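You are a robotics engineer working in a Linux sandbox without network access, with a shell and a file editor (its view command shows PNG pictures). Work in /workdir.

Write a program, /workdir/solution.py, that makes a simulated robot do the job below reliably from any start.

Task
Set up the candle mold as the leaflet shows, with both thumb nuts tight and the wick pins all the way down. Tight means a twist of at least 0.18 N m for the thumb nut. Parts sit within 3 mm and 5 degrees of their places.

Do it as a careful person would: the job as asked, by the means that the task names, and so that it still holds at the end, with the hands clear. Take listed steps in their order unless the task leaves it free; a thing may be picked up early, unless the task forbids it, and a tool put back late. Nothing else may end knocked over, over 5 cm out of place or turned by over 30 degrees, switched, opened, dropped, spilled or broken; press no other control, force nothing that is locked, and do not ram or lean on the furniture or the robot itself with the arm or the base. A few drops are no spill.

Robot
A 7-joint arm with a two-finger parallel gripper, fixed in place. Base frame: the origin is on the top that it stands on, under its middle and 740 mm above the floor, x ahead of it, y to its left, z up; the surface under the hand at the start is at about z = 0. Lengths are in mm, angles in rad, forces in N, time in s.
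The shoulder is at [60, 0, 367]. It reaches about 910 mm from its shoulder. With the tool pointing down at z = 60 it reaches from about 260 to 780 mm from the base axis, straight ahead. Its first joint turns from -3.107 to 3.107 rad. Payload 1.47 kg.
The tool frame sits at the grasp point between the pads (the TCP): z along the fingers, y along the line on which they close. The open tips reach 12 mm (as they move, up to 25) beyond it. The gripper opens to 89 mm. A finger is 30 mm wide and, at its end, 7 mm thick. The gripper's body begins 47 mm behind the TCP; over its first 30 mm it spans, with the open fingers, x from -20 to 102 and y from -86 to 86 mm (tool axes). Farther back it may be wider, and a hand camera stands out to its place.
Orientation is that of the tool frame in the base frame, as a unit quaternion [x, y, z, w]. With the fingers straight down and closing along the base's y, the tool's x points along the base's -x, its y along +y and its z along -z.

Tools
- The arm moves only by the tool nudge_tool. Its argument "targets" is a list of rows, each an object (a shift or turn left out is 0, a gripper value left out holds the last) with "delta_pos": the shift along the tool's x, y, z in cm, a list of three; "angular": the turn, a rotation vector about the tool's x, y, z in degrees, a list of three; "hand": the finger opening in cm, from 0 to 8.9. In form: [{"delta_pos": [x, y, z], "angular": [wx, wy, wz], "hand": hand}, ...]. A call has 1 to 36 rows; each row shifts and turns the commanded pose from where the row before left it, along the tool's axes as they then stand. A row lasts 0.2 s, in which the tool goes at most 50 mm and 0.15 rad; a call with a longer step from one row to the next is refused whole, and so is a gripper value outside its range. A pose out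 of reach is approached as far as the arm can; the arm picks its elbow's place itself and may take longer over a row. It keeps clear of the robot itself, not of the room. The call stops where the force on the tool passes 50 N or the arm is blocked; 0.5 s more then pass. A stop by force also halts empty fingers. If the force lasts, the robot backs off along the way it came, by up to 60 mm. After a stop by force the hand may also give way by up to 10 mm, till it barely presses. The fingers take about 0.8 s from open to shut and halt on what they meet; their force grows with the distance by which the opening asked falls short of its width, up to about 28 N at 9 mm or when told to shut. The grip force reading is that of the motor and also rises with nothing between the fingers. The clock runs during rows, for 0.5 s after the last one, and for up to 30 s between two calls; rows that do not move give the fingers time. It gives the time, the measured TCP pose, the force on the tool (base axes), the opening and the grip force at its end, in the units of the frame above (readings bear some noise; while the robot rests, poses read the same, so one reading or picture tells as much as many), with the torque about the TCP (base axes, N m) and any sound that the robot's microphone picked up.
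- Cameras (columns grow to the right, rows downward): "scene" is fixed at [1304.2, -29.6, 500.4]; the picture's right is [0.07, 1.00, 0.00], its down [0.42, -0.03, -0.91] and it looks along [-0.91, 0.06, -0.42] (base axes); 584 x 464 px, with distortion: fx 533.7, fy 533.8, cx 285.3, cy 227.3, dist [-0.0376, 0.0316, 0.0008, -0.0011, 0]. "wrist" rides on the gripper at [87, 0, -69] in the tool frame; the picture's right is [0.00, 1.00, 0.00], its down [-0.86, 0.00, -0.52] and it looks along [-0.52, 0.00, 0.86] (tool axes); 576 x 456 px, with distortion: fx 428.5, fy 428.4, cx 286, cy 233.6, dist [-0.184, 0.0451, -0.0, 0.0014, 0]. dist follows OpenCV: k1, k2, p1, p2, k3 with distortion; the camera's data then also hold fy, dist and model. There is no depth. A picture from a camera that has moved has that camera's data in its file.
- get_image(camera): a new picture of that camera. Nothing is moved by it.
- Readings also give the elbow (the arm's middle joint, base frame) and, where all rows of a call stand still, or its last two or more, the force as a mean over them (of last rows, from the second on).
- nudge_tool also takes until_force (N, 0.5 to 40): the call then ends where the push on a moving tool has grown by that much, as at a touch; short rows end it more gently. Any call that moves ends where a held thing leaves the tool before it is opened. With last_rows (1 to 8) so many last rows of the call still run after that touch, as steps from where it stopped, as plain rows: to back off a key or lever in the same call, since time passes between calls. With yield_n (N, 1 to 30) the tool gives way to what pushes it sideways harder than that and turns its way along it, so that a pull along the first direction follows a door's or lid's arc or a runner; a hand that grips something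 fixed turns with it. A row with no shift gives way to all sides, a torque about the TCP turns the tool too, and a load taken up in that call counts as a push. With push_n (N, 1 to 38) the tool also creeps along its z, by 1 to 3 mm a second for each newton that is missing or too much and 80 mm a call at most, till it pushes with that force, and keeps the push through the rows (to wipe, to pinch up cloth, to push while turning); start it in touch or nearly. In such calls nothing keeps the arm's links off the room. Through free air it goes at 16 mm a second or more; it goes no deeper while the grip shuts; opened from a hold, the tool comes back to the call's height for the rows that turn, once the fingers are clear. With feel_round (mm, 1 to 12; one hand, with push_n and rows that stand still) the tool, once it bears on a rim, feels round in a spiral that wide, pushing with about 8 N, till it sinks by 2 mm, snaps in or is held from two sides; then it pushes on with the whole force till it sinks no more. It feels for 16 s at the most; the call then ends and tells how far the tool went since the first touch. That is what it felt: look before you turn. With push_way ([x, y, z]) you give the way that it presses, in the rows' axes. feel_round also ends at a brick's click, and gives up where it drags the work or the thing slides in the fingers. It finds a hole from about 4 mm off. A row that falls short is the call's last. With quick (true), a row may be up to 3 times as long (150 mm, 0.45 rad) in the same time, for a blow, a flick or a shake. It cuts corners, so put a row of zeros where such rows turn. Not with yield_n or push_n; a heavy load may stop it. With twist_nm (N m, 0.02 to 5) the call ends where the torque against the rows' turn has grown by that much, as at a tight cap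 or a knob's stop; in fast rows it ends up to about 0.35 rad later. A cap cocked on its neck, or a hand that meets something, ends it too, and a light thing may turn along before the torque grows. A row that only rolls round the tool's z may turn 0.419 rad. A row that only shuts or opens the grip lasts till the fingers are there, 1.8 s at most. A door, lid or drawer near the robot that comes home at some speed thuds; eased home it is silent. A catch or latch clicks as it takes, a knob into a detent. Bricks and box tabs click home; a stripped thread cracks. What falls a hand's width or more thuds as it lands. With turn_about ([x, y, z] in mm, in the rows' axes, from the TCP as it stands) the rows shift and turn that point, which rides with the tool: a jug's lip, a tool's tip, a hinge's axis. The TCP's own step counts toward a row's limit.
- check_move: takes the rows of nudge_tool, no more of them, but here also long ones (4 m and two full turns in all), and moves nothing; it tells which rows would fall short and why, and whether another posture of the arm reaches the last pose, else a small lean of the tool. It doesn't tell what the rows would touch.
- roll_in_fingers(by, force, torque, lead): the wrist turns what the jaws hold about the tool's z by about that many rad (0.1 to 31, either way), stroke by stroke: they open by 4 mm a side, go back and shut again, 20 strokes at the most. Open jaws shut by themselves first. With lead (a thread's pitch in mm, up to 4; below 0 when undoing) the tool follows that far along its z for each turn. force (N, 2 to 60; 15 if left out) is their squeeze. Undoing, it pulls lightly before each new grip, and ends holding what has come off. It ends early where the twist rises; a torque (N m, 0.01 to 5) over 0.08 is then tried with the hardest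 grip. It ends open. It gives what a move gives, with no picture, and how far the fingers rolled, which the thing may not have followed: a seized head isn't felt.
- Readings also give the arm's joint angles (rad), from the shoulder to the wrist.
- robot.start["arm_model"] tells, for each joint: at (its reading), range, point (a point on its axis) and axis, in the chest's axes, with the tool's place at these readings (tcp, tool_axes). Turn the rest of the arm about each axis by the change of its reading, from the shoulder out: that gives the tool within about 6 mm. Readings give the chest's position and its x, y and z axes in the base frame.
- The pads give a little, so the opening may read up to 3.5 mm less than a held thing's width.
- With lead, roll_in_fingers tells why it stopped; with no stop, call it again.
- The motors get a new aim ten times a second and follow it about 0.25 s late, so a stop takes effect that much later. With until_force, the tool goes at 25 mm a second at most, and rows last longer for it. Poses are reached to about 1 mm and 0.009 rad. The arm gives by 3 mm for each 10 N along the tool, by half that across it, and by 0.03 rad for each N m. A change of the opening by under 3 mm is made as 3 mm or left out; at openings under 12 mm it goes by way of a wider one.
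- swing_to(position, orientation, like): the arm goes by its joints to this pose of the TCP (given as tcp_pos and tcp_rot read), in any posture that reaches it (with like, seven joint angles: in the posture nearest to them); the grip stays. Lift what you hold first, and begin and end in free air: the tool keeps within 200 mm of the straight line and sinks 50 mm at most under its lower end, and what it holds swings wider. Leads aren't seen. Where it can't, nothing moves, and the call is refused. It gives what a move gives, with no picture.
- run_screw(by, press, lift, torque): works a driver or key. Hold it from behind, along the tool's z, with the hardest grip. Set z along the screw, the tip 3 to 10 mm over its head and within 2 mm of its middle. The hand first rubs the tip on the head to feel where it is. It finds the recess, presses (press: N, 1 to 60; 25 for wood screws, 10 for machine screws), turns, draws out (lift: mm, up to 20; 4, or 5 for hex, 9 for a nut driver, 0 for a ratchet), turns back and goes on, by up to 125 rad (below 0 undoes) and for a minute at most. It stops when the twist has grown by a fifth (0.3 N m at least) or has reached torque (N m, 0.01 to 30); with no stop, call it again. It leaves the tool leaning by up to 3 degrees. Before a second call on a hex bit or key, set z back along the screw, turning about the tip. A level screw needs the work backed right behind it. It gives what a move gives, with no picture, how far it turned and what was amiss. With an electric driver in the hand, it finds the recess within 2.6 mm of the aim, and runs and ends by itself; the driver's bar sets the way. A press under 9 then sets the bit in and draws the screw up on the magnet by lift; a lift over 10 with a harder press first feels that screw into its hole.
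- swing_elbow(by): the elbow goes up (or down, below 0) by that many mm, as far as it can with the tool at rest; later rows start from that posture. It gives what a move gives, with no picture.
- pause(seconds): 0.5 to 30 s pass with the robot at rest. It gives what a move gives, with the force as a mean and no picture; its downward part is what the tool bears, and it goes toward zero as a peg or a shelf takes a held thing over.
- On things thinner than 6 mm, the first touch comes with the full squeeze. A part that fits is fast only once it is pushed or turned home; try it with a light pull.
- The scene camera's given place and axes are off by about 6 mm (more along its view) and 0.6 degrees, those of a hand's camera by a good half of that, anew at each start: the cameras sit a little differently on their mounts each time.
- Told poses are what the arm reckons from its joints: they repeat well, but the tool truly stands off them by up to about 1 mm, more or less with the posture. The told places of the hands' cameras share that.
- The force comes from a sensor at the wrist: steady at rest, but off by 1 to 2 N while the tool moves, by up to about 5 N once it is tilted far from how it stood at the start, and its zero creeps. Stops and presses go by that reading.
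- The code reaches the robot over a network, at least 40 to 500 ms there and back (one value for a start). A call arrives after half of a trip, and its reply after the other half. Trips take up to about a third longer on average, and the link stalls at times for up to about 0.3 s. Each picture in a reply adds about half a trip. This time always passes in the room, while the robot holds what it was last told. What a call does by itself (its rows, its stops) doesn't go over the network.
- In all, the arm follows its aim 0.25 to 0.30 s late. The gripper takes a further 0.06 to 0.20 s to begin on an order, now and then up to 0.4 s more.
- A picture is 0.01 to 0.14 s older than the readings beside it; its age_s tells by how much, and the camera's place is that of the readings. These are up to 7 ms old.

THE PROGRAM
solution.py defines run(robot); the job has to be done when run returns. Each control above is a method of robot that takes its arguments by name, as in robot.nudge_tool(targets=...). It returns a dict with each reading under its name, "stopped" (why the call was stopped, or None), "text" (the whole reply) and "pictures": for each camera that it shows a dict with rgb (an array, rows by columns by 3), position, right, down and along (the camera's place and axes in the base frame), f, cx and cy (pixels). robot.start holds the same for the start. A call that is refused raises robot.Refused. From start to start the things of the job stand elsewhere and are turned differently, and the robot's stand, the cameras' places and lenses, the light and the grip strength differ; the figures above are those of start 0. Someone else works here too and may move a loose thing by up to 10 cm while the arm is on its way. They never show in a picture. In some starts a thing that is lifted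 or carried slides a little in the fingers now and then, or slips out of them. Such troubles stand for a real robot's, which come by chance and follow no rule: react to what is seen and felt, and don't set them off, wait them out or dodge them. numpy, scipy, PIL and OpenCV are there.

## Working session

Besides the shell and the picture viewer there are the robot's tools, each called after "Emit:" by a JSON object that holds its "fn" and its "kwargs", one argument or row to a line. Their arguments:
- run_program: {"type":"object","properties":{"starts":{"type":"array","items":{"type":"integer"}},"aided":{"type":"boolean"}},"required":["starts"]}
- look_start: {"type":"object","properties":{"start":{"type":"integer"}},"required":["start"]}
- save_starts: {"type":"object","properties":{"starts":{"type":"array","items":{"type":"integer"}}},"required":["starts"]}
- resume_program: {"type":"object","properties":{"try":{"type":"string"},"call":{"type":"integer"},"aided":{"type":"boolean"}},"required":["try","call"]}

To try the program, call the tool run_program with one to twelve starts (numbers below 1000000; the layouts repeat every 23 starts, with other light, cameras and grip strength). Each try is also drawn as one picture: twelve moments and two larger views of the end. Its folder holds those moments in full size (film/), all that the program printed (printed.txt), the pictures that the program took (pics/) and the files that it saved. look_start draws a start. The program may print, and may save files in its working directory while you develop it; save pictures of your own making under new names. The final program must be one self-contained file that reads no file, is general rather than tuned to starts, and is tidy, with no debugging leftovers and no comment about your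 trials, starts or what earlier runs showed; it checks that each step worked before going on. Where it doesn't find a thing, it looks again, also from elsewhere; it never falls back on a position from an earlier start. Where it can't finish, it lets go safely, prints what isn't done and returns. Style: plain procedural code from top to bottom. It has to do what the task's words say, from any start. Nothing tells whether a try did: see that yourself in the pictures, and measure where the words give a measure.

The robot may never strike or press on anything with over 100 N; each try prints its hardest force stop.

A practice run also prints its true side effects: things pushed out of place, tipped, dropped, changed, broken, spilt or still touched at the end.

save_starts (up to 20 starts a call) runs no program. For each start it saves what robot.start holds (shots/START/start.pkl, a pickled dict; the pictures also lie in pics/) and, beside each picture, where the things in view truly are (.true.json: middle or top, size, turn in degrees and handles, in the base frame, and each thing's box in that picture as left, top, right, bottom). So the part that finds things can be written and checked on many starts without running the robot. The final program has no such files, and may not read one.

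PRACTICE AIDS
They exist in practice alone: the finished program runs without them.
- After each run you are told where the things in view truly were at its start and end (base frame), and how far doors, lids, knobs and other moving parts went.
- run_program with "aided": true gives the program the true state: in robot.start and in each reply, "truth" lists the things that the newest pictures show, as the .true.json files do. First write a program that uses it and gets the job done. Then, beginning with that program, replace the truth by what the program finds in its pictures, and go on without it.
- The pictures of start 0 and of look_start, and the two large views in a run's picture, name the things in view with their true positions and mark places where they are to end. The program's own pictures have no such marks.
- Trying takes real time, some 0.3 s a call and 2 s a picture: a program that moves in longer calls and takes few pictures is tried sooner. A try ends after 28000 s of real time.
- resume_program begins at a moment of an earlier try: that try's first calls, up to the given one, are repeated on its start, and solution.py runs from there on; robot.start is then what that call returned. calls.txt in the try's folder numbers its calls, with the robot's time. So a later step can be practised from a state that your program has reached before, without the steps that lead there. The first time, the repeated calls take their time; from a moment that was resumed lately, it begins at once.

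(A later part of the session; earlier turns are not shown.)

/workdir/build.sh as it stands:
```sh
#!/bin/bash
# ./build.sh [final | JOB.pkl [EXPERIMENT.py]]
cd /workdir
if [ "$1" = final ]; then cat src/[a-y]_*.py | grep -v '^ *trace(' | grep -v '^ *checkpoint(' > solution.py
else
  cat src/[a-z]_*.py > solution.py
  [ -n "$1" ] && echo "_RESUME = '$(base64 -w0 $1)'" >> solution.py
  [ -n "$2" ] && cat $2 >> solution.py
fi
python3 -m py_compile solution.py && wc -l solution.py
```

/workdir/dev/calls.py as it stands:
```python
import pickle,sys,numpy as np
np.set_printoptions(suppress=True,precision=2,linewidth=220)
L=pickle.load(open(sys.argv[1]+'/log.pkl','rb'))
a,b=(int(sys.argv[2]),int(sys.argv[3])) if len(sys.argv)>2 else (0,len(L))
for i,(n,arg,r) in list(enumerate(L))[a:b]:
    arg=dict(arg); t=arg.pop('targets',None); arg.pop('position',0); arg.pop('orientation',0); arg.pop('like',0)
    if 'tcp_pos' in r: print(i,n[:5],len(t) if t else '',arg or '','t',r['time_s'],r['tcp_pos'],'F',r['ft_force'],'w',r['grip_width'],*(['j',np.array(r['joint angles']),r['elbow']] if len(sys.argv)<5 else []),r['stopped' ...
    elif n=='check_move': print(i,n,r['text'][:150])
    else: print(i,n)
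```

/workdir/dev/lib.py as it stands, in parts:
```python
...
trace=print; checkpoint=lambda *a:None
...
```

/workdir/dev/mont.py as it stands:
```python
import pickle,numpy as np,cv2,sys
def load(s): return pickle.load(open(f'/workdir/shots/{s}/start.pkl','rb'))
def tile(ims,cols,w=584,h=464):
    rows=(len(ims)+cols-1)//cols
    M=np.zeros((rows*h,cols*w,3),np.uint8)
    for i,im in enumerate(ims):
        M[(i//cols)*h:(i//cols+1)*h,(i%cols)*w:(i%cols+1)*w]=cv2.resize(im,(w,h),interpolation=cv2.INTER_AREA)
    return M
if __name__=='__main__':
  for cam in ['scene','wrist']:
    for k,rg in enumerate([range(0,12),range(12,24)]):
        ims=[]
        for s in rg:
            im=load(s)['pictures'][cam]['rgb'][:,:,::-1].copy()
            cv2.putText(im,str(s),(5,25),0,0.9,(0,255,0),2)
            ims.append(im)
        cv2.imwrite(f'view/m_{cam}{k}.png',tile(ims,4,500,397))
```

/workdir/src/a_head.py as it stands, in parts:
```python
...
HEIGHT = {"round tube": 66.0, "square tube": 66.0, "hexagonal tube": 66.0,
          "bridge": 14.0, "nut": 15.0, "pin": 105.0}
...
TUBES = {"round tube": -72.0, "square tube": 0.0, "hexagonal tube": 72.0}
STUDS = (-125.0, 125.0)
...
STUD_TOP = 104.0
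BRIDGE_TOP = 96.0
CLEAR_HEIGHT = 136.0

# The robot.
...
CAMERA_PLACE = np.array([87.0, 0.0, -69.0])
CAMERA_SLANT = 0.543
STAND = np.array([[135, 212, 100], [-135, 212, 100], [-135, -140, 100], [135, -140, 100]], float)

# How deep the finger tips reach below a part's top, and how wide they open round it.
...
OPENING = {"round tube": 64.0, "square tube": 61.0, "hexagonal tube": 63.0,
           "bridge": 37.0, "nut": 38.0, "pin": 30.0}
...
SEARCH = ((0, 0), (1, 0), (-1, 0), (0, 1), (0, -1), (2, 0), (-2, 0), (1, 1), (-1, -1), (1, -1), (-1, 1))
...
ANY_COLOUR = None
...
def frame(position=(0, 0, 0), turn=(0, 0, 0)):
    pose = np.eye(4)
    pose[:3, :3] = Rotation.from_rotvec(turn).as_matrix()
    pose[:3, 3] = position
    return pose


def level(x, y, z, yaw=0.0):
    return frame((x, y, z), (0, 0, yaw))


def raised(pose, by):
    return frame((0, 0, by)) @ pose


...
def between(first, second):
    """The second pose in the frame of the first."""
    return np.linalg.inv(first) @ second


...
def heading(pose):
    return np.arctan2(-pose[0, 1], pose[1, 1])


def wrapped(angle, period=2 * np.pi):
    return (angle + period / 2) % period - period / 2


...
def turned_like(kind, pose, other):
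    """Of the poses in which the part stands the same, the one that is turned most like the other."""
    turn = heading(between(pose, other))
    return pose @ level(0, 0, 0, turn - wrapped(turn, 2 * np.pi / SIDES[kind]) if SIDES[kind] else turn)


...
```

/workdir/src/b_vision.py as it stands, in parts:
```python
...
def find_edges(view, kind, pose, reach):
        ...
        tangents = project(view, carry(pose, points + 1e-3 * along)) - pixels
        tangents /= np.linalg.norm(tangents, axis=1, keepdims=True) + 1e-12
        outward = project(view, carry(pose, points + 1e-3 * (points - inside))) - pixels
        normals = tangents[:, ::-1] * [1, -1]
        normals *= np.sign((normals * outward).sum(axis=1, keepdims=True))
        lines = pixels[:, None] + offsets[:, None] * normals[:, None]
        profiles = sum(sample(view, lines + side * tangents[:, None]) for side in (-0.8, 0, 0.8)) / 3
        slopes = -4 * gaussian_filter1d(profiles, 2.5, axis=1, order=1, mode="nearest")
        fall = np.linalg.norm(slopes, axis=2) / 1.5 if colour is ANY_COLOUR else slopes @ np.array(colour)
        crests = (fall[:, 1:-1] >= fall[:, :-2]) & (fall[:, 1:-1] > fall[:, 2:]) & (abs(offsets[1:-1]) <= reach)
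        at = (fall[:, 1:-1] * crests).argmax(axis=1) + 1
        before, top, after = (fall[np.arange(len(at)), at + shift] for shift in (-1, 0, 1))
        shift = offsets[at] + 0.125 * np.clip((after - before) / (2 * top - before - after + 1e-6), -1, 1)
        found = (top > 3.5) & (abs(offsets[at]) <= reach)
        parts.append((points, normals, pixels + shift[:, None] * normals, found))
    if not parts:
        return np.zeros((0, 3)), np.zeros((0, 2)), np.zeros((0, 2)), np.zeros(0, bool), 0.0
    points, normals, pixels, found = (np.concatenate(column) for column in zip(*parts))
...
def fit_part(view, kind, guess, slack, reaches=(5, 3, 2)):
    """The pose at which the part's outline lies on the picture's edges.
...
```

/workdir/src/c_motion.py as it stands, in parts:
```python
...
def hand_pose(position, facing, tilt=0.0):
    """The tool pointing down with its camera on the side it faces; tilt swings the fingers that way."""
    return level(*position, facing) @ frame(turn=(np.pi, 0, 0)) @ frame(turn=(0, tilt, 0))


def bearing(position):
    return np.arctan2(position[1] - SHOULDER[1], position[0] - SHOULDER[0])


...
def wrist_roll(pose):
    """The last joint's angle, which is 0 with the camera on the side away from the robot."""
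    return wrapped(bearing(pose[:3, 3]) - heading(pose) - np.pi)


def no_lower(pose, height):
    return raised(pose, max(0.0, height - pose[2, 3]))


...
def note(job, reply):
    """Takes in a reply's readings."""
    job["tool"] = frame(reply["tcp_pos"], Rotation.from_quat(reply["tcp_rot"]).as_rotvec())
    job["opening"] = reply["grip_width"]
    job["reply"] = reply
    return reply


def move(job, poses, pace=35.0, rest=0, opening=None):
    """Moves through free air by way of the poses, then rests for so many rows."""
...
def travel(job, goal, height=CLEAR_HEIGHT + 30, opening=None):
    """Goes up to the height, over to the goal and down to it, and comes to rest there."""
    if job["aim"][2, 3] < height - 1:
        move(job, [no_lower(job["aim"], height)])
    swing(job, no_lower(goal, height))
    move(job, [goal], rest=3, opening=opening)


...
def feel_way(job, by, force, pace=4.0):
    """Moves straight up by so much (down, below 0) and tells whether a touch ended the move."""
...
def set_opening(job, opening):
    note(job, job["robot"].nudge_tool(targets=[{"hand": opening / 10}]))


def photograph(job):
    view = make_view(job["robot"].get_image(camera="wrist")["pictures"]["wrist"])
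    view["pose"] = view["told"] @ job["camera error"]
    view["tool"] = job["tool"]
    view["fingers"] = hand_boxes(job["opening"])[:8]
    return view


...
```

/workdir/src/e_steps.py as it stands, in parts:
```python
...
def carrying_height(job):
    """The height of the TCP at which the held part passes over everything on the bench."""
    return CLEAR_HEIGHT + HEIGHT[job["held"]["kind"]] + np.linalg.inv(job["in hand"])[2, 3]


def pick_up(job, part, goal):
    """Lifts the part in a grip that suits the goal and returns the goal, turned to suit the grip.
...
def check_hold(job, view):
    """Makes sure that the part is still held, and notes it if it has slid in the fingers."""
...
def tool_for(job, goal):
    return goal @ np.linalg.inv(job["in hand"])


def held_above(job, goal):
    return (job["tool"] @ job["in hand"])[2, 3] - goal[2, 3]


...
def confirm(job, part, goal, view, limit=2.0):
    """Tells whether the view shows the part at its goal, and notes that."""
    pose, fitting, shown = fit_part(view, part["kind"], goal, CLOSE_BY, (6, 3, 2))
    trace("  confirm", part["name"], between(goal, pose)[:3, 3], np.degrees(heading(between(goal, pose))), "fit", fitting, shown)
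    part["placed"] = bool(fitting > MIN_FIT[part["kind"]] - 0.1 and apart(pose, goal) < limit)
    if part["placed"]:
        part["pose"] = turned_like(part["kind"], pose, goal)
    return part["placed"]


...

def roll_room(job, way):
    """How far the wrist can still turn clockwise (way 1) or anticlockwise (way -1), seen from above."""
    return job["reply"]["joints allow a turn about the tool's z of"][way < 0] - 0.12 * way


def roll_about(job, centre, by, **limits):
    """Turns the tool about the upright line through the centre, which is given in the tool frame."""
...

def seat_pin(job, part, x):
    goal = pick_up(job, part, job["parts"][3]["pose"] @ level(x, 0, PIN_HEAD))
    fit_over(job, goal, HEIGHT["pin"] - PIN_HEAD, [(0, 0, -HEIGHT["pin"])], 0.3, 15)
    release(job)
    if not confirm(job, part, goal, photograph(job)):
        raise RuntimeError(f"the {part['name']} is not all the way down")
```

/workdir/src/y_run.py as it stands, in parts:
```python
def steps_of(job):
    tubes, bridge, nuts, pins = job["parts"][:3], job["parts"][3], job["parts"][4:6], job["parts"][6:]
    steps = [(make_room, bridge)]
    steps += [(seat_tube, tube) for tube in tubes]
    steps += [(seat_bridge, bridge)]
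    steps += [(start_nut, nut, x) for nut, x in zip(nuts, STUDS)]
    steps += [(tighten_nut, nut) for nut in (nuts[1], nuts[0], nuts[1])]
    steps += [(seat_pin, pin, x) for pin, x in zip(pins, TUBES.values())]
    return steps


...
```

```bash
cd /workdir; python3 - <<'E'
p='src/e_steps.py'; s=open(p).read()
a=s.index('def roll_room'); b=s.index('def seat_pin')
s=s[:a]+'''def roll_about(job, centre, by, first_rows=(), **limits):
    """Turns the tool clockwise about the upright line through the centre, which is given in the tool frame."""
    count = int(abs(by) / 0.4) + 1
    rows = [*first_rows] + [{"angular": [0, 0, np.degrees(by / count)]}] * count + [{}]
    reply = note(job, job["robot"].nudge_tool(targets=rows, turn_about=[*centre[:2].tolist(), 0], **limits))
    job["aim"] = job["tool"] if reply["stopped"] else job["aim"] @ frame(centre, (0, 0, by)) @ frame(-centre)
    trace("   roll", by, job["tool"][:3, 3], reply["ft_force"], reply["joint angles"][6], reply["stopped"])


def catch_thread(job, goal):
    """Sets the held nut on its stud and gives it a turn, till a light pull no longer lifts it off."""
    entry, centre = STUD_TOP - BRIDGE_TOP, job["in hand"][:3, 3]
    roll = wrist_roll(job["tool"])
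    for x, y in SEARCH:
        roll_about(job, centre, -FULL_STROKE / 2 - roll)
        aim = turned_like("nut", goal @ level(2 * x, 2 * y, 0), job["aim"] @ job["in hand"])
        move(job, [raised(tool_for(job, aim), entry + 2.5)], 6, rest=2)
        roll_about(job, centre, FULL_STROKE, [{}] * 6, push_n=5)
        trace("  nut turned", between(goal, job["tool"] @ job["in hand"])[:3, 3])
        roll = FULL_STROKE / 2
        pulled = feel_way(job, 14, 12, 1.0)
        job["aim"] = raised(job["aim"], job["tool"][2, 3] - job["aim"][2, 3])
        trace("  nut pulled", pulled, held_above(job, goal), job["reply"]["ft_force"])
        if pulled and held_above(job, goal) < entry:
            return
    raise RuntimeError("the nut did not catch the thread")


def turn_nut(job, by, torque):
    """Turns the nut between the fingers by so much, and tells whether the twist ended that early."""
    left = abs(by)
    while left > 0.5:
        reply = note(job, job["robot"].roll_in_fingers(by=float(np.copysign(min(left, 31), by)), torque=torque,
                                                       lead=float(np.copysign(PITCH, by))))
        job["aim"] = job["tool"]
        trace("  rolled", reply["fingers rolled"], reply["strokes"], reply["stopped"], job["tool"][:3, 3], reply["ft_force"], reply["time_s"])
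        if reply["stopped"]:
            return True
        left -= max(abs(reply["fingers rolled"]), 1.0)
    return False


def leave_nut(job, part):
    """Takes the hand up off a nut and notes how high that stands on its stud."""
    set_opening(job, OPENING["nut"])
    move(job, [raised(job["aim"], 14)], 7, rest=3)
    pose, fitting, shown = fit_part(photograph(job), "nut", part["pose"], ON_STUD, (16, 8, 4, 2))
    trace("  nut at", between(part["pose"], pose)[:3, 3], pose[2, 3], fitting, shown)
    move(job, [no_lower(job["aim"], CLEAR_HEIGHT + 30)])


def start_nut(job, part, x, run_down):
    goal = pick_up(job, part, job["mold"] @ level(x, 0, BRIDGE_TOP + HEIGHT["nut"]))
    travel(job, raised(tool_for(job, goal), 30), carrying_height(job))
    check_hold(job, photograph(job))
    catch_thread(job, goal)
    part["pose"], part["placed"], job["held"] = level(*(job["tool"] @ job["in hand"])[:2, 3], goal[2, 3]), True, None
    set_opening(job, OPENING["nut"])
    roll_about(job, np.zeros(3), -FULL_STROKE / 2)
    move(job, [hand_pose((*part["pose"][:2, 3], job["aim"][2, 3]), heading(job["aim"]) + np.pi)], rest=1)
    if run_down:
        turn_nut(job, 40, 0.06)
        turn_nut(job, -4, 0.3)
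    else:
        turn_nut(job, 2 * np.pi, 0.06)
    leave_nut(job, part)


def tighten_nut(job, part):
    grasp = hand_pose(part["pose"][:3, 3] + (0, 0, 14), bearing(part["pose"][:3, 3]))
    travel(job, raised(grasp, 25), opening=OPENING["nut"])
    feel_way(job, -25, 5)
    if not turn_nut(job, 40, 0.28):
        raise RuntimeError(f"the {part['name']} does not come tight")
    leave_nut(job, part)


'''+s[b:]
s=s.replace('''        part["pose"] = turned_like(part["kind"], pose, goal)
    return''','''        part["pose"] = raised(turned_like(part["kind"], pose, goal), goal[2, 3] - pose[2, 3])
    return''')
open(p,'w').write(s)

p='src/a_head.py'; s=open(p).read()
s=s.replace("CLEAR_HEIGHT = 136.0\n","PITCH = 1.25\nCLEAR_HEIGHT = 136.0\n")
s=s.replace("CAMERA_SLANT = 0.543\n","CAMERA_SLANT = 0.543\nFULL_STROKE = 6.4\n")
s=s.replace("SLID = ","ON_STUD = np.array([0.5, 0.5, 8.0, 1e-4, 1e-4, 1e-4])\nSLID = ")
open(p,'w').write(s)

p='src/b_vision.py'; s=open(p).read()
s=s.replace('''        fall = np.linalg.norm(slopes, axis=2) / 1.5 if colour is ANY_COLOUR else slopes @ np.array(colour)
''','''        if colour is ANY_COLOUR or kind in TUBES and reach * spacing < 3:
            fall = np.linalg.norm(slopes, axis=2) / 1.5
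        else:
            fall = slopes @ np.array(colour)
''')
open(p,'w').write(s)

p='src/y_run.py'; s=open(p).read()
s=s.replace('''    steps += [(start_nut, nut, x) for nut, x in zip(nuts, STUDS)]
    steps += [(tighten_nut, nut) for nut in (nuts[1], nuts[0], nuts[1])]
''','''    steps += [(start_nut, nut, x, nut is nuts[1]) for nut, x in zip(nuts, STUDS)]
    steps += [(tighten_nut, nut) for nut in (nuts[0], nuts[1], nuts[0])]
''')
open(p,'w').write(s)
E
cat > dev/t8.py <<'E'
from lib import *
for facing in (0.3,2,-2.5):
    p=hand_pose((400,100,0),facing); print(facing, wrapped(heading(p)+np.pi))
E
python3 dev/t8.py; ./build.sh
```

```text
0.3 0.2999999999999998
2 2.0
-2.5 -2.5
1223 solution.py
```

Emit:
{"fn": "run_program", "kwargs": {
  "starts": [1,2,3,4,5,6],
  "aided": true
}}

```text
start 1: the program crashed; ended at 938 s after 255 calls; force stops 0; side effects: cm pin is still touched; picture: runs/016_start1/film.png
truly, at the start (base frame, mm): round mold tube middle [745.0, 211.0, 33.0], turned -76.0 degrees; square mold tube middle [608.0, 38.0, 33.0], turned -64.0 degrees; hexagonal mold tube middle [568.0, 384.0, 33.0], turned 41.0 degrees; wick bridge middle [402.0, 268.0, 7.0], turned 78.0 degrees; wick pin middle [380.0, -93.0, 59.0], turned -135.0 degrees; wick pin middle [343.0, -129.0, 59.0], turned -135.0 degrees; wick pin middle [305.0, -167.0, 59.0], turned -135.0 degrees; thumb nut middle [166.0, -166.0, 8.0], turned -159.0 degrees; thumb nut middle [333.0, 58.0, 8.0], turned 101.0 degrees
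truly, at the end (base frame, mm): round mold tube middle [577.0, 162.0, 49.0], turned -76.0 degrees; square mold tube middle [525.0, 111.0, 49.0], turned -45.0 degrees; hexagonal mold tube middle [475.0, 60.0, 49.0], turned 45.0 degrees; wick bridge middle [525.0, 111.0, 89.0], turned 45.0 degrees; wick pin middle [380.0, -93.0, 59.0], turned -135.0 degrees; wick pin middle [343.0, -129.0, 59.0], turned -135.0 degrees; wick pin middle [305.0, -167.0, 59.0], turned -135.0 degrees; thumb nut middle [437.0, 23.0, 103.0], turned 87.0 degrees; thumb nut middle [614.0, 199.0, 103.0], turned -174.0 degrees; leaflet middle [743.0, -95.0, 133.0], turned -139.0 degrees; kitchen scale middle [350.0, -449.0, 9.0], turned -145.0 degrees
cpu 25 calls 255 pictures 43
Traceback (most recent call last):
  File "solution.py", line 1220, in run
    _run(_Spy(robot))
    ~~~~^^^^^^^^^^^^^
  File "solution.py", line 1164, in run
    do_steps(job)
    ~~~~~~~~^^^^^
  File "solution.py", line 1150, in do_steps
    step(job, *arguments)
    ~~~~^^^^^^^^^^^^^^^^^
  File "solution.py", line 1129, in seat_pin
    goal = pick_up(job, part, job["parts"][3]["pose"] @ level(x, 0, PIN_HEAD))
  File "solution.py", line 934, in pick_up
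    close_on(job, part, grip)
    ~~~~~~~~^^^^^^^^^^^^^^^^^
  File "solution.py", line 888, in close_on
    raise RuntimeError(f"the {part['name']} does not sit well in the fingers")
RuntimeError: the first pin does not sit well in the fingers

start 2: the program crashed; ended at 714 s after 238 calls; force stops 0; side effects: none; picture: runs/016_start2/film.png
truly, at the start (base frame, mm): round mold tube middle [229.0, 137.0, 33.0], turned 103.0 degrees; square mold tube middle [314.0, -244.0, 33.0], turned 119.0 degrees; hexagonal mold tube middle [551.0, -68.0, 33.0], turned 36.0 degrees; wick bridge middle [213.0, -117.0, 7.0], turned -123.0 degrees; wick pin middle [694.0, -292.0, 59.0], turned -45.0 degrees; wick pin middle [730.0, -329.0, 59.0], turned -45.0 degrees; wick pin middle [768.0, -366.0, 59.0], turned -45.0 degrees; thumb nut middle [402.0, -221.0, 8.0], turned 84.0 degrees; thumb nut middle [613.0, -386.0, 8.0], turned -90.0 degrees
truly, at the end (base frame, mm): round mold tube middle [439.0, -96.0, 49.0], turned 42.0 degrees; square mold tube middle [490.0, -146.0, 49.0], turned 135.0 degrees; hexagonal mold tube middle [541.0, -197.0, 49.0], turned 15.0 degrees; wick bridge middle [489.0, -147.0, 89.0], turned 135.0 degrees; wick pin middle [694.0, -292.0, 59.0], turned -45.0 degrees; wick pin middle [585.0, -27.0, 8.0], turned 4.0 degrees; wick pin middle [768.0, -366.0, 59.0], turned -45.0 degrees; thumb nut middle [402.0, -58.0, 103.0], turned -135.0 degrees; thumb nut middle [578.0, -235.0, 103.0], turned 90.0 degrees; leaflet middle [616.0, 121.0, 133.0], turned -38.0 degrees
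cpu 26 calls 238 pictures 44
Traceback (most recent call last):
  File "solution.py", line 1220, in run
    _run(_Spy(robot))
    ~~~~^^^^^^^^^^^^^
  File "solution.py", line 1164, in run
    do_steps(job)
    ~~~~~~~~^^^^^
  File "solution.py", line 1150, in do_steps
    step(job, *arguments)
    ~~~~^^^^^^^^^^^^^^^^^
  File "solution.py", line 1133, in seat_pin
    raise RuntimeError(f"the {part['name']} is not all the way down")
RuntimeError: the first pin is not all the way down

start 3: the program crashed; ended at 284 s after 173 calls; force stops 0; side effects: cm square is still touched; picture: runs/016_start3/film.png
truly, at the start (base frame, mm): round mold tube middle [248.0, 729.0, 33.0], turned 80.0 degrees; square mold tube middle [411.0, 500.0, 33.0], turned -88.0 degrees; hexagonal mold tube middle [151.0, 646.0, 33.0], turned 135.0 degrees; wick bridge middle [114.0, 442.0, 7.0], turned 114.0 degrees; wick pin middle [334.0, 203.0, 59.0], turned -90.0 degrees; wick pin middle [333.0, 151.0, 59.0], turned -90.0 degrees; wick pin middle [334.0, 98.0, 59.0], turned -90.0 degrees; thumb nut middle [215.0, 267.0, 8.0], turned 37.0 degrees; thumb nut middle [382.0, 410.0, 8.0], turned -59.0 degrees; kitchen scale tare button middle [471.0, -109.0, 19.0], slid to -0.0 (shut 0.0, open 2.0); kitchen scale middle [565.0, -70.0, 9.0], turned -100.0 degrees
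truly, at the end (base frame, mm): round mold tube middle [293.0, 522.0, 49.0], turned 65.0 degrees; square mold tube middle [293.0, 449.0, 55.0], turned -90.0 degrees; hexagonal mold tube middle [151.0, 646.0, 33.0], turned 135.0 degrees; wick bridge middle [114.0, 442.0, 7.0], turned 114.0 degrees; wick pin middle [334.0, 203.0, 59.0], turned -90.0 degrees; wick pin middle [333.0, 151.0, 59.0], turned -90.0 degrees; wick pin middle [334.0, 98.0, 59.0], turned -90.0 degrees; thumb nut middle [215.0, 267.0, 8.0], turned 37.0 degrees; thumb nut middle [382.0, 410.0, 8.0], turned -59.0 degrees; leaflet middle [602.0, 475.0, 133.0], turned -88.0 degrees
truly, parts that move: kitchen scale tare button slides from 0 (shut) to 2 (open) mm: -0 at the start, -0 to -0 on the way, -0 at the end
cpu 22 calls 173 pictures 16
Traceback (most recent call last):
  File "solution.py", line 1220, in run
    _run(_Spy(robot))
    ~~~~^^^^^^^^^^^^^
  File "solution.py", line 1164, in run
    do_steps(job)
    ~~~~~~~~^^^^^
  File "solution.py", line 1150, in do_steps
    step(job, *arguments)
    ~~~~^^^^^^^^^^^^^^^^^
  File "solution.py", line 1037, in seat_tube
    fit_over(job, goal, PLUG_TOP - PLATE[2], [(0, 0, -HEIGHT[part["kind"]])], 0.6, 8)
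    ~~~~~~~~^^^^^^^^^^^^^^^^^^^^^^^^^^^^^^^^^^^^^^^^^^^^^^^^^^^^^^^^^^^^^^^^^^^^^^^^^
  File "solution.py", line 1020, in fit_over
    raise RuntimeError(f"the {part['name']} did not go onto its place")
RuntimeError: the square tube did not go onto its place

start 4: the program crashed; ended at 764 s after 228 calls; force stops 0; side effects: cm pin is still touched; picture: runs/016_start4/film.png
truly, at the start (base frame, mm): round mold tube middle [284.0, 791.0, 33.0], turned -165.0 degrees; square mold tube middle [387.0, 415.0, 33.0], turned 115.0 degrees; hexagonal mold tube middle [189.0, 570.0, 33.0], turned -61.0 degrees; wick bridge middle [154.0, 334.0, 7.0], turned -56.0 degrees; wick pin middle [334.0, 203.0, 59.0], turned -90.0 degrees; wick pin middle [333.0, 151.0, 59.0], turned -90.0 degrees; wick pin middle [334.0, 98.0, 59.0], turned -90.0 degrees; thumb nut middle [433.0, 197.0, 8.0], turned -49.0 degrees; thumb nut middle [450.0, 257.0, 8.0], turned 55.0 degrees
truly, at the end (base frame, mm): round mold tube middle [293.0, 522.0, 49.0], turned -179.0 degrees; square mold tube middle [293.0, 449.0, 49.0], turned 180.0 degrees; hexagonal mold tube middle [293.0, 378.0, 49.0], turned -30.0 degrees; wick bridge middle [293.0, 450.0, 90.0], turned -90.0 degrees; wick pin middle [334.0, 203.0, 59.0], turned -90.0 degrees; wick pin middle [333.0, 151.0, 59.0], turned -90.0 degrees; wick pin middle [334.0, 98.0, 59.0], turned -90.0 degrees; thumb nut middle [293.0, 325.0, 103.0], turned -97.0 degrees; thumb nut middle [293.0, 575.0, 106.0], turned -61.0 degrees; kitchen scale middle [565.0, -70.0, 9.0], turned -100.0 degrees; leaflet middle [560.0, 553.0, 133.0], turned -85.0 degrees
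cpu 24 calls 228 pictures 38
Traceback (most recent call last):
  File "solution.py", line 1220, in run
    _run(_Spy(robot))
    ~~~~^^^^^^^^^^^^^
  File "solution.py", line 1164, in run
    do_steps(job)
    ~~~~~~~~^^^^^
  File "solution.py", line 1150, in do_steps
    step(job, *arguments)
    ~~~~^^^^^^^^^^^^^^^^^
  File "solution.py", line 1129, in seat_pin
    goal = pick_up(job, part, job["parts"][3]["pose"] @ level(x, 0, PIN_HEAD))
  File "solution.py", line 934, in pick_up
    close_on(job, part, grip)
    ~~~~~~~~^^^^^^^^^^^^^^^^^
  File "solution.py", line 888, in close_on
    raise RuntimeError(f"the {part['name']} does not sit well in the fingers")
RuntimeError: the first pin does not sit well in the fingers

start 5: the program crashed; ended at 83 s after 35 calls; force stops 0; side effects: cm round is still touched; picture: runs/016_start5/film.png
truly, at the start (base frame, mm): round mold tube middle [330.0, 685.0, 33.0], turned -117.0 degrees; square mold tube middle [417.0, 526.0, 33.0], turned -39.0 degrees; hexagonal mold tube middle [334.0, 588.0, 33.0], turned -166.0 degrees; wick bridge middle [121.0, 389.0, 7.0], turned -100.0 degrees; wick pin middle [334.0, 103.0, 59.0], turned -90.0 degrees; wick pin middle [333.0, 51.0, 59.0], turned -90.0 degrees; wick pin middle [334.0, -2.0, 59.0], turned -90.0 degrees; thumb nut middle [400.0, 60.0, 8.0], turned -108.0 degrees; thumb nut middle [377.0, 204.0, 8.0], turned 48.0 degrees; leaflet middle [575.0, 258.0, 133.0], turned -97.0 degrees
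truly, at the end (base frame, mm): round mold tube middle [389.0, 669.0, 33.0], turned -118.0 degrees; square mold tube middle [417.0, 526.0, 33.0], turned -39.0 degrees; hexagonal mold tube middle [334.0, 588.0, 33.0], turned -166.0 degrees; wick bridge middle [121.0, 389.0, 7.0], turned -100.0 degrees; wick pin middle [334.0, 103.0, 59.0], turned -90.0 degrees; wick pin middle [333.0, 51.0, 59.0], turned -90.0 degrees; wick pin middle [334.0, -2.0, 59.0], turned -90.0 degrees; thumb nut middle [400.0, 60.0, 8.0], turned -108.0 degrees; thumb nut middle [377.0, 204.0, 8.0], turned 48.0 degrees; milk pan middle [565.0, 850.0, 49.0], turned 70.0 degrees
cpu 20 calls 35 pictures 10
Traceback (most recent call last):
  File "solution.py", line 1220, in run
    _run(_Spy(robot))
    ~~~~^^^^^^^^^^^^^
  File "solution.py", line 1164, in run
    do_steps(job)
    ~~~~~~~~^^^^^
  File "solution.py", line 1150, in do_steps
    step(job, *arguments)
    ~~~~^^^^^^^^^^^^^^^^^
  File "solution.py", line 1036, in seat_tube
    goal = pick_up(job, part, tube_place(job, part["kind"]))
  File "solution.py", line 934, in pick_up
    close_on(job, part, grip)
    ~~~~~~~~^^^^^^^^^^^^^^^^^
  File "solution.py", line 880, in close_on
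    raise RuntimeError(f"the hand met something on its way to the {part['name']}")
RuntimeError: the hand met something on its way to the round tube

start 6: the program crashed; ended at 679 s after 206 calls; force stops 0; side effects: cm pin is still touched; picture: runs/016_start6/film.png
truly, at the start (base frame, mm): round mold tube middle [259.0, 189.0, 33.0], turned 135.0 degrees; square mold tube middle [313.0, 426.0, 33.0], turned -157.0 degrees; hexagonal mold tube middle [47.0, 303.0, 33.0], turned 169.0 degrees; wick bridge middle [601.0, 128.0, 7.0], turned 153.0 degrees; wick pin middle [597.0, 334.0, 59.0], turned 0.0 degrees; wick pin middle [649.0, 333.0, 59.0], turned 0.0 degrees; wick pin middle [702.0, 334.0, 59.0], turned 0.0 degrees; thumb nut middle [410.0, 439.0, 8.0], turned -23.0 degrees; thumb nut middle [468.0, 463.0, 8.0], turned -116.0 degrees; leaflet middle [385.0, 608.0, 133.0], turned -1.0 degrees; milk pan middle [-150.0, 565.0, 49.0], turned 160.0 degrees
truly, at the end (base frame, mm): round mold tube middle [278.0, 293.0, 49.0], turned 136.0 degrees; square mold tube middle [350.0, 293.0, 49.0], turned -180.0 degrees; hexagonal mold tube middle [422.0, 293.0, 49.0], turned 60.0 degrees; wick bridge middle [349.0, 292.0, 89.0], turned 180.0 degrees; wick pin middle [597.0, 334.0, 59.0], turned 0.0 degrees; wick pin middle [649.0, 333.0, 59.0], turned 0.0 degrees; wick pin middle [702.0, 333.0, 59.0], turned 0.0 degrees; thumb nut middle [225.0, 293.0, 103.0], turned 107.0 degrees; thumb nut middle [475.0, 293.0, 103.0], turned 98.0 degrees; kitchen scale tare button middle [909.0, 471.0, 19.0], slid to -0.0 (shut 0.0, open 2.0); kitchen scale middle [870.0, 565.0, 9.0], turned -10.0 degrees; leaflet middle [385.0, 608.0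, 133.0], turned -1.0 degrees
truly, parts that move: kitchen scale tare button slides from 0 (shut) to 2 (open) mm: -0 at the start, -0 to -0 on the way, -0 at the end
cpu 25 calls 206 pictures 38
Traceback (most recent call last):
  File "solution.py", line 1220, in run
    _run(_Spy(robot))
    ~~~~^^^^^^^^^^^^^
  File "solution.py", line 1164, in run
    do_steps(job)
    ~~~~~~~~^^^^^
  File "solution.py", line 1150, in do_steps
    step(job, *arguments)
    ~~~~^^^^^^^^^^^^^^^^^
  File "solution.py", line 1129, in seat_pin
    goal = pick_up(job, part, job["parts"][3]["pose"] @ level(x, 0, PIN_HEAD))
  File "solution.py", line 934, in pick_up
    close_on(job, part, grip)
    ~~~~~~~~^^^^^^^^^^^^^^^^^
  File "solution.py", line 888, in close_on
    raise RuntimeError(f"the {part['name']} does not sit well in the fingers")
RuntimeError: the first pin does not sit well in the fingers
```

```bash
cd /workdir; for s in 1 2 4 6; do echo "--- $s"; sed -n '/== 5/,$p' runs/016_start$s/trace.txt | grep -v -e found -e check -e plan -e seen -e "in hand" -e '==' | cut -c1-150; done
```

```text
--- 1
[132]   gripped 25.30 moved [0.1  0.15 0.67] off [ 0.64 -0.04  0.39] fit 0.88 0.82 [-0.7, 0.4, 0.1]
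[138]    roll -3.29 [611.9 200.5 152.3] [-0.4, 0.2, -0.6] -2.88 None
[140]    roll 6.40 [613.1 199.9 128.1] [-0.7, -0.7, 4.8] 2.87 None
[140]   nut turned [ 0.86 -0.65  5.17]
[141]   nut pulled True 5.17 [0.5, 0.0, 0.4]
[143]    roll -3.20 [611.9 200.3 128.2] [-0.6, 0.6, 0.0] 0.02 None
[145]   rolled 6.28 3 None [612.5 199.9 127.9] [-0.7, 0.4, -0.3] 322.90
[148]   nut at [-0.09  1.51  3.94] 114.94 0.97 1.00
[158]   gripped 26.90 moved [ 0.62 -0.61  1.32] off [ 2.6  -0.64  1.7 ] fit 0.86 0.92 [-0.4, 0.8, -0.2]
[165]   put down True 0.81
[177]   gripped 26.90 moved [-0.25 -0.23  0.57] off [-0.01  0.08  0.79] fit 0.93 0.96 [-0.4, 0.1, -0.2]
[183]    roll -3.25 [435.8  22.9 152.6] [-0.7, 0.7, -1.0] -2.54 None
[185]    roll 6.40 [436.7  23.4 129.7] [-0.2, 0.5, 3.1] 3.08 None
[185]   nut turned [1.69 0.45 7.17]
[186]   nut pulled False 18.87 [-0.6, 0.3, -0.9]
[187]    roll -6.40 [435.5  23.6 141.3] [-0.7, 0.4, -0.8] -3.06 None
[189]    roll 6.40 [438.9  23.3 129.2] [1.0, 0.1, 3.3] 3.04 None
[189]   nut turned [3.85 0.34 6.67]
[190]   nut pulled False 18.57 [-0.6, 0.5, -1.1]
[191]    roll -6.40 [437.2  23.4 141.1] [-0.4, 0.2, -0.9] -3.06 None
[193]    roll 6.40 [433.9  22.6 129.6] [-1.6, 0.6, 5.0] 3.04 None
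[193]   nut turned [-1.25 -0.33  7.07]
[194]   nut pulled False 19.17 [-0.8, 0.2, -0.9]
[195]    roll -6.40 [433.2  22.4 141.8] [-0.6, 0.4, -0.6] -3.05 None
[197]    roll 6.40 [436.1  25.3 129.7] [1.0, 0.3, 4.5] 3.06 None
[197]   nut turned [1.1  2.28 7.17]
[198]   nut pulled False 18.57 [-0.5, 0.4, -0.9]
[199]    roll -6.40 [434.3  25.1 141. ] [-0.4, 0.1, -0.9] -3.06 None
[201]    roll 6.40 [436.1  21.2 129.9] [-0.1, 0.5, 4.4] 3.04 None
[201]   nut turned [ 0.99 -1.76  7.37]
[202]   nut pulled False 19.67 [-0.7, 0.4, -0.6]
[203]    roll -6.40 [435.4  21.  142.5] [-0.7, 0.3, -0.5] -3.06 None
[205]    roll 6.40 [439.2  23.8 126.3] [1.6, 0.8, 1.8] 3.03 None
[205]   nut turned [4.08 0.86 3.77]
[206]   nut pulled True 3.77 [0.6, 0.5, 0.2]
[208]    roll -3.20 [438.4  23.7 126. ] [-0.6, 0.1, 0.1] -0.10 None
[210]   rolled 18.68 7 None [435.2  22.9 122.6] [-0.5, 0.4, -0.3] 570.90
[211]   rolled 9.84 6 the twist at the wrist rose to the torque asked for [435.7  23.2 120.6] [-1.0, 0.4, 0.1] 627.70
[212]   rolled -4.00 3 None [436.2  23.7 121.5] [-0.8, 0.2, -0.3] 651.60
[215]   nut at [-3.7  -0.38  1.88] 112.88 0.98 1.00
[220]   rolled 19.02 7 None [612.  199.5 123.8] [-0.6, 0.0, -0.2] 729.50
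[221]   rolled 7.45 5 the twist at the wrist rose to the torque asked for [612.6 199.4 122.7] [-1.0, 0.7, -0.6] 775.00
[224]   nut at [-0.77 -0.17  0.49] 111.49 0.99 1.00
[229]   rolled 9.43 9 None [436.2  23.2 122.9] [-0.8, 0.5, -0.5] 846.40
[230]   rolled 0.00 2 the twist at the wrist rose to the torque asked for [436.2  23.3 122.9] [-0.9, 0.9, -0.4] 866.50
[233]   nut at [-3.37 -0.42  1.37] 112.37 0.95 1.00
[238]   rolled 4.82 4 the twist at the wrist rose to the torque asked for [611.8 200.3 124.9] [-1.3, 0.5, -0.2] 907.20
[241]   nut at [-1.23  0.65 -0.17] 110.83 1.00 1.00
[255]   gripped 16.00 moved [-3.93 -0.17 -0.87] off [-4.06 -0.19 -2.08] fit 0.32 0.72 [-1.0, 0.6, -0.3]
--- 2
[145]   gripped 25.00 moved [-0.19 -1.1   0.61] off [-0.03 -0.82  1.23] fit 0.89 0.82 [-0.2, 0.6, -0.1]
[151]    roll -3.29 [401.3 -59.4 152. ] [-0.2, 0.3, -0.8] -2.51 None
[153]    roll 6.40 [401.8 -58.  127.7] [0.3, 6.0, 4.1] 3.06 None
[153]   nut turned [0.37 1.7  5.62]
[154]   nut pulled True 5.62 [0.0, 3.6, 0.8]
[156]    roll -3.20 [401.2 -58.8 127.9] [0.0, -0.1, 0.0] 0.27 None
[158]   rolled 6.28 4 None [401.9 -57.9 127.3] [-0.4, -0.2, -0.1] 299.30
[161]   nut at [-0.43 -1.2   4.59] 115.59 0.96 1.00
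[171]   gripped 25.90 moved [-0.3  -0.7   0.03] off [-0.55 -0.87  0.25] fit 0.84 0.88 [-0.5, 0.2, -0.3]
[177]    roll -3.30 [ 577.4 -235.7  152.9] [-0.3, 0.6, -0.4] -2.90 None
[179]    roll 6.40 [ 578.5 -234.6  127.1] [-1.3, 4.1, 5.6] 2.81 None
[179]   nut turned [0.43 1.14 4.04]
[180]   nut pulled True 4.04 [0.5, 1.0, 0.0]
[182]    roll -3.20 [ 577.9 -235.6  127.1] [-0.5, 0.1, 0.3] -0.04 None
[184]   rolled 19.02 7 None [ 578.5 -234.8  122.6] [-0.4, -0.1, -0.2] 408.10
[185]   rolled 14.36 7 the twist at the wrist rose to the torque asked for [ 578.2 -233.8  121.7] [-0.1, -0.3, 0.0] 476.90
[186]   rolled -4.00 2 None [ 579.3 -234.9  122.5] [-0.6, -0.3, 0.3] 488.60
[189]   nut at [-0.73 -1.33  0.49] 111.49 0.96 1.00
[194]   rolled 13.05 7 None [401.7 -57.9 124.1] [-0.1, -0.1, 0.0] 559.20
[195]   rolled 12.97 8 the twist at the wrist rose to the torque asked for [402.  -57.8 121.1] [-0.4, -0.4, 0.1] 626.80
[198]   nut at [-0.69 -1.33  0.36] 111.36 0.96 1.00
[203]   rolled 2.50 3 the twist at the wrist rose to the torque asked for [ 578.  -235.4  124.2] [-0.7, -0.3, 0.4] 653.50
[206]   nut at [-0.74 -0.6  -0.21] 110.79 0.87 1.00
[211]   rolled 0.17 2 the twist at the wrist rose to the torque asked for [401.7 -57.6 125. ] [-0.2, -0.1, 0.3] 675.40
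[214]   nut at [-0.77 -1.42  0.08] 111.08 0.92 1.00
[224]   gripped 16.00 moved [-3.79 -0.15 -6.65] off [-3.34 -0.18 -5.34] fit 0.46 0.77 [-0.7, 0.3, 0.6]
[233]   entry 0 0 -5.35 [-0.7, 0.0, 0.4]
[234]   seat 71.86 [-0.8, -0.2, 0.5]
[238]   confirm first pin [0. 0. 0.] -0.00 fit 0.00 1.00
--- 4
[128]   gripped 26.90 moved [0.37 0.65 0.38] off [0.51 1.02 0.3 ] fit 0.89 0.90 [0.4, 0.1, 0.2]
[134]    roll -3.08 [292.5 577.1 153.1] [0.3, 0.0, -0.8] -2.89 None
[136]    roll 6.40 [293.2 577.5 129. ] [0.0, -1.3, 4.4] 2.93 None
[136]   nut turned [ 0.36 -0.41  5.99]
[137]   nut pulled False 17.29 [0.4, -0.1, -0.6]
[138]    roll -6.40 [293.1 577.1 140.9] [0.3, -0.1, -0.5] -2.85 None
[140]    roll 6.40 [293.7 579.7 128.3] [0.7, 0.3, -0.1] 2.94 None
[140]   nut turned [ 2.6  -0.27  5.28]
[141]   nut pulled False 18.98 [0.2, 0.0, -0.7]
[142]    roll -6.40 [293.6 579.  141.5] [0.3, -0.1, -0.7] -2.83 None
[144]    roll 6.40 [292.6 576.6 128.9] [0.4, 1.1, 4.1] 2.96 None
[144]   nut turned [-0.62  0.02  5.88]
[145]   nut pulled False 16.98 [0.3, 0.0, -0.9]
[146]    roll -6.40 [291.5 574.7 139.7] [0.3, 0.0, -0.8] -2.81 None
[148]    roll 6.40 [291.3 578.6 128.9] [0.0, 1.1, 4.3] 2.98 None
[148]   nut turned [0.91 1.76 5.88]
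[149]   nut pulled False 16.38 [0.2, 0.3, -1.0]
[150]    roll -6.40 [290.8 577.8 139.7] [0.4, 0.3, -0.6] -2.80 None
[152]    roll 6.40 [295.2 577.2 128.8] [0.4, -0.4, 4.1] 2.98 None
[152]   nut turned [ 0.67 -2.42  5.78]
[153]   nut pulled False 16.58 [0.4, 0.4, -0.4]
[154]    roll -6.40 [294.1 576.3 139.6] [0.1, 0.3, -0.7] -2.81 None
[156]    roll 6.40 [301.8 569.7 123.6] [2.1, 2.2, -1.1] 0.67 stopped in row 18: the held thing left the tool; the commanded pose is now the measured o
[156]   nut turned [-3.41 -9.45  0.56]
[157]   nut pulled True 0.56 [1.9, 2.7, -1.7]
[159]    roll -3.20 [300.5 568.9 124.3] [0.2, 0.1, -0.2] -2.21 None
[161]   rolled 0.00 0 the jaws are shut, and hold nothing [301.4 569.1 124. ] [0.6, 0.7, -0.1] 329.90
[164]   nut at [ 1.01 -1.97 -3.45] 107.55 0.42 1.00
[174]   gripped 26.40 moved [0.68 0.44 0.84] off [0.74 0.44 0.36] fit 0.91 0.92 [0.5, 0.4, 0.2]
[180]    roll -3.11 [293.1 327.1 152.7] [0.5, 0.1, -0.6] -3.06 None
[182]    roll 6.40 [293.2 325.4 128.2] [-1.2, -3.2, 4.5] 3.09 None
[182]   nut turned [-1.57 -0.95  5.24]
[183]   nut pulled True 5.24 [-0.4, -4.0, 1.2]
[185]    roll -3.20 [292.9 326.9 128. ] [0.5, 0.1, -0.2] 0.01 None
[187]   rolled 18.50 7 None [293.5 325.8 125.1] [0.3, -0.1, -0.1] 442.20
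[188]   rolled 15.71 6 None [293.2 325.5 122. ] [0.5, 0.1, -0.1] 507.90
[189]   rolled 5.79 3 None [293.5 324.7 121. ] [0.5, 0.2, -0.2] 537.70
[190]   rolled -4.00 2 None [292.8 325.3 121.8] [0.6, 0.1, -0.2] 549.90
[193]   nut at [ 0.59  1.88 -0.19] 110.81 0.90 1.00
[198]   rolled 17.79 8 None [293.2 575.3 126.4] [0.5, 0.2, -0.2] 634.20
[199]   rolled 9.69 7 the twist at the wrist rose to the torque asked for [292.8 575.2 124.2] [0.4, 0.0, -0.2] 702.00
[202]   nut at [-0.4   0.35 -6.28] 104.72 0.27 1.00
[207]   rolled 2.63 3 the twist at the wrist rose to the torque asked for [293.3 325.1 124.7] [0.5, 0.4, -0.3] 729.80
[210]   nut at [0.47 1.03 0.71] 111.71 1.00 1.00
[215]   rolled 0.00 0 the jaws are shut, and hold nothing [301.9 570.6 138.3] [0.3, -0.2, 0.3] 743.20
[218]   nut at [ 0.11  0.15 -0.34] 110.66 0.09 1.00
[228]   gripped 16.00 moved [-3.81  0.75 -1.76] off [-3.77  0.41 -3.16] fit 0.32 0.74 [0.9, -0.4, 0.3]
--- 6
[127]   gripped 24.80 moved [ 0.2  -0.67  0.39] off [-0.02 -0.75 -0.09] fit 0.90 0.80 [-0.1, -0.3, 0.0]
[133]    roll -3.21 [226.3 291.1 153.2] [-0.2, -0.3, -0.4] -3.06 None
[135]    roll 6.40 [225.6 293.4 124.1] [0.0, -0.7, 1.1] -0.25 stopped in row 17: the arm was blocked (arm near the robot's body); the commanded pose i
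[135]   nut turned [1.31 0.   0.69]
[136]   nut pulled True 0.69 [-0.1, -0.9, 1.1]
[138]    roll -3.20 [225.4 293.3 124.2] [-0.2, -0.4, 0.0] -2.90 None
[140]   rolled 6.28 3 None [225.  292.7 123.3] [-0.1, -0.5, 0.1] 282.20
[143]   nut at [-0.47 -0.81  5.08] 116.08 0.94 1.00
[153]   gripped 26.40 moved [ 0.41 -0.01  0.16] off [ 0.63 -0.06  0.48] fit 0.90 0.90 [-0.1, -0.5, 0.0]
[159]    roll -3.29 [476.1 292.4 152.8] [0.1, -0.5, -0.5] -2.92 None
[161]    roll 6.40 [475.9 293.4 127.5] [-1.2, 0.3, 3.2] 2.89 None
[161]   nut turned [0.36 0.65 4.66]
[162]   nut pulled True 4.66 [0.2, 0.6, 0.2]
[164]    roll -3.20 [475.7 292.4 127.2] [-0.2, -0.3, 0.2] 0.02 None
[166]   rolled 19.02 7 None [475.1 292.7 125. ] [0.1, -0.3, 0.2] 393.90
[167]   rolled 14.84 7 the twist at the wrist rose to the torque asked for [475.1 293.4 124.2] [0.1, -0.7, 0.2] 463.40
[168]   rolled -4.00 2 None [474.9 293.3 124.9] [0.1, -0.5, 0.1] 475.20
[171]   nut at [ 0.11 -0.93  0.22] 111.22 0.91 1.00
[176]   rolled 18.33 7 None [224.9 292.8 121. ] [-0.1, -0.6, -0.1] 549.20
[177]   rolled 11.03 6 the twist at the wrist rose to the torque asked for [224.8 293.  120.9] [0.2, -0.8, -0.3] 606.20
[180]   nut at [-1.25 -0.47  0.6 ] 111.60 0.96 1.00
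[185]   rolled 2.22 3 the twist at the wrist rose to the torque asked for [475.1 292.7 124.3] [0.2, -0.7, -0.2] 632.80
[188]   nut at [ 0.22 -0.3   0.01] 111.01 0.94 1.00
[193]   rolled 0.37 2 the twist at the wrist rose to the torque asked for [225.4 293.4 124.7] [-0.1, -0.4, -0.1] 655.90
[196]   nut at [-0.77 -0.65  0.58] 111.58 0.96 1.00
[206]   gripped 15.80 moved [-2.39  0.58 -0.74] off [-2.15  0.82 -0.39] fit 0.10 0.70 [-0.2, -0.6, -0.1]
```

```bash
cd /workdir; cat > dev/t9.py <<'E'
from lib import *
rows=[]
for run in sorted(glob.glob('runs/01[3-9]_*')):
    if not os.path.exists(run+'/log.pkl'): continue
    L=pickle.load(open(run+'/log.pkl','rb'))
    for i,(n,a,r) in enumerate(L):
        if n=='nudge_tool' and a['targets']==[{'hand':0.0}] and 23<r['grip_width']<28 and r['tcp_pos'][2]<40 and i+1<len(L):
            T=frame(r['tcp_pos'],Rotation.from_quat(r['tcp_rot']).as_rotvec())
            def near(rr):
                c=[t for t in rr.get('truth',[]) if t['name']=='thumb nut' and np.hypot(*(np.array(t['centre'][:2])-T[:2,3]))<10]
                return c[0] if c else None
            b=near(L[i-1][2]); e=near(L[i+1][2])
            if b and e: rows.append(((b['yaw']-np.degrees(heading(T)))%360,(e['yaw']-np.degrees(heading(T)))%360,r['grip_width'],e['tilt'],run[5:],i))
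for r in sorted(rows,key=lambda r:r[2]): print('%.0f %.0f | mod45 %.0f %.0f | mod30 %.0f mod60 %.0f mod36 %.0f'%(r[0],r[1],r[0]%45,r[1]%45,r[1]%30,r[1]%60,r[1]%36),*r[2:])
E
python3 dev/t9.py; python3 dev/calls.py runs/016_start6 130 140 | cut -c1-260; python3 dev/calls.py runs/016_start4 131 138 | cut -c1-260
```

```text
164 157 | mod45 29 22 | mod30 7 mod60 37 mod36 13 24.8 1 013_start23 127
157 157 | mod45 22 22 | mod30 7 mod60 37 mod36 13 24.8 0 014_start0 124
157 157 | mod45 22 22 | mod30 7 mod60 37 mod36 13 24.8 0 014_start0 143
157 157 | mod45 22 22 | mod30 7 mod60 37 mod36 13 24.8 0 014_start0 162
157 157 | mod45 22 22 | mod30 7 mod60 37 mod36 13 24.8 1 014_start0 181
157 157 | mod45 22 22 | mod30 7 mod60 37 mod36 13 24.8 0 014_start0 200
157 157 | mod45 22 22 | mod30 7 mod60 37 mod36 13 24.8 0 014_start0 219
157 157 | mod45 22 22 | mod30 7 mod60 37 mod36 13 24.8 0 014_start0 238
157 157 | mod45 22 22 | mod30 7 mod60 37 mod36 13 24.8 0 014_start0 257
157 157 | mod45 22 22 | mod30 7 mod60 37 mod36 13 24.8 0 014_start0 276
157 157 | mod45 22 22 | mod30 7 mod60 37 mod36 13 24.8 0 014_start0 295
251 248 | mod45 26 23 | mod30 8 mod60 8 mod36 32 24.8 1 014_start1 129
116 113 | mod45 26 23 | mod30 23 mod60 53 mod36 5 24.8 0 016_start6 125
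294 293 | mod45 24 23 | mod30 23 mod60 53 mod36 5 25.0 0 016_start2 143
251 247 | mod45 26 22 | mod30 7 mod60 7 mod36 31 25.3 0 016_start1 130
120 120 | mod45 30 30 | mod30 0 mod60 0 mod36 12 25.9 0 016_start2 169
101 102 | mod45 11 12 | mod30 12 mod60 42 mod36 30 26.4 0 016_start4 172
99 100 | mod45 9 10 | mod30 10 mod60 40 mod36 28 26.4 1 016_start6 151
85 85 | mod45 40 40 | mod30 25 mod60 25 mod36 13 26.9 1 016_start1 156
86 86 | mod45 41 41 | mod30 26 mod60 26 mod36 14 26.9 0 016_start1 175
228 228 | mod45 3 3 | mod30 18 mod60 48 mod36 12 26.9 0 016_start4 126
130 nudge 4  t 244.8 [225.1, 292.3, 153.5] F [-0.2, -0.6, -0.3] w 24.8 j [ 0.97 -0.09  0.09  2.72  0.02  0.5  -0.01] [71.0, 25.1, 663.0] 
131 get_image
132 nudge 10 {'turn_about': [-0.01915764510556528, 0.7508554399122573, 0]} t 248.6 [226.3, 291.1, 153.2] F [-0.2, -0.3, -0.4] w 24.8 j [ 1.91 -0.13 -0.9   2.72 -0.21  0.51 -3.06] [100.9, 8.1, 661.9] 
133 nudge 6  t 250.6 [226.0, 291.1, 133.8] F [0.0, -0.5, -0.4] w 24.8 j [ 2.42 -0.08 -1.4   2.73 -0.19  0.43 -3.06] [106.0, 29.0, 660.1] 
134 nudge 24 {'turn_about': [-0.01915764510556528, 0.7508554399122573, 0], 'push_n': 5} t 254.9 [225.6, 293.4, 124.1] F [0.0, -0.7, 1.1] w 24.8 j [ 2.62  0.44 -1.42  2.67  0.87  0.58 -0.25] [-27.1, 109.8, 629.0] stopped in row 17: the arm was blocked (arm near
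135 nudge 14 {'until_force': 12} t 256.5 [225.6, 293.4, 124.1] F [-0.1, -0.9, 1.1] w 24.8 j [ 2.62  0.43 -1.42  2.67  0.87  0.58 -0.24] [-27.3, 110.0, 629.8] stopped in row 4: the force on the tool changed by as much as was asked; the commanded pose now lies o
136 nudge 1  t 257.9 [225.6, 293.5, 124.1] F [-0.2, -0.5, 0.1] w 38.0 j [ 2.62  0.43 -1.42  2.67  0.87  0.58 -0.24] [-27.3, 110.0, 629.8] 
137 nudge 10 {'turn_about': [0.0, 0.0, 0]} t 260.6 [225.4, 293.3, 124.2] F [-0.2, -0.4, 0.0] w 38.0 j [ 2.08  0.04 -1.    2.73  0.12  0.39 -2.9 ] [79.1, 58.0, 658.0] 
138 nudge 2  t 261.8 [226.4, 292.7, 124.0] F [-0.1, -0.4, -0.1] w 38.0 j [ 2.09  0.04 -1.01  2.73  0.09  0.39 -2.88] [77.9, 58.1, 657.9] 
139 roll_  {'by': 6.283185307179586, 'torque': 0.06, 'lead': 1.25} t 282.2 [225.0, 292.7, 123.3] F [-0.1, -0.5, 0.1] w 38.0 j [ 1.7   0.03 -0.63  2.73  0.05  0.39  0.29] [84.1, 55.0, 659.1] 
131 nudge 4  t 229.2 [294.0, 575.6, 153.1] F [0.1, 0.1, -0.5] w 26.9 j [ 1.16  0.71  0.03  1.54 -0.03  0.9  -0.1 ] [151.0, 211.9, 555.0] 
132 get_image
133 nudge 9 {'turn_about': [0.5122957285876168, -1.0194709923338507, 0]} t 231.9 [292.5, 577.1, 153.1] F [0.3, 0.0, -0.8] w 26.9 j [ 0.72  0.82  0.62  1.51 -0.54  0.98 -2.89] [222.9, 184.1, 535.0] 
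134 nudge 6  t 233.8 [292.5, 577.3, 133.4] F [0.3, 0.1, -0.5] w 26.9 j [ 0.73  0.85  0.61  1.52 -0.56  0.95 -2.88] [226.2, 188.0, 526.9] 
135 nudge 24 {'turn_about': [0.5122957285876168, -1.0194709923338507, 0], 'push_n': 5} t 239.6 [293.2, 577.5, 129.0] F [0.0, -1.3, 4.4] w 25.3 j [ 1.6   0.84 -0.54  1.52  0.5   0.92  2.93] [79.0, 249.0, 528.9] 
136 nudge 14 {'until_force': 12} t 243.1 [292.9, 577.1, 140.3] F [0.4, -0.1, -0.6] w 25.3 j [ 1.61  0.82 -0.55  1.52  0.48  0.93  2.93] [78.1, 244.9, 534.2] 
137 nudge 18 {'turn_about': [0.5122957285876168, -1.0194709923338507, 0]} t 247.3 [293.1, 577.1, 140.9] F [0.3, -0.1, -0.5] w 25.3 j [ 0.69  0.87  0.67  1.51 -0.61  0.98 -2.85] [232.8, 183.2, 526.0] 
```

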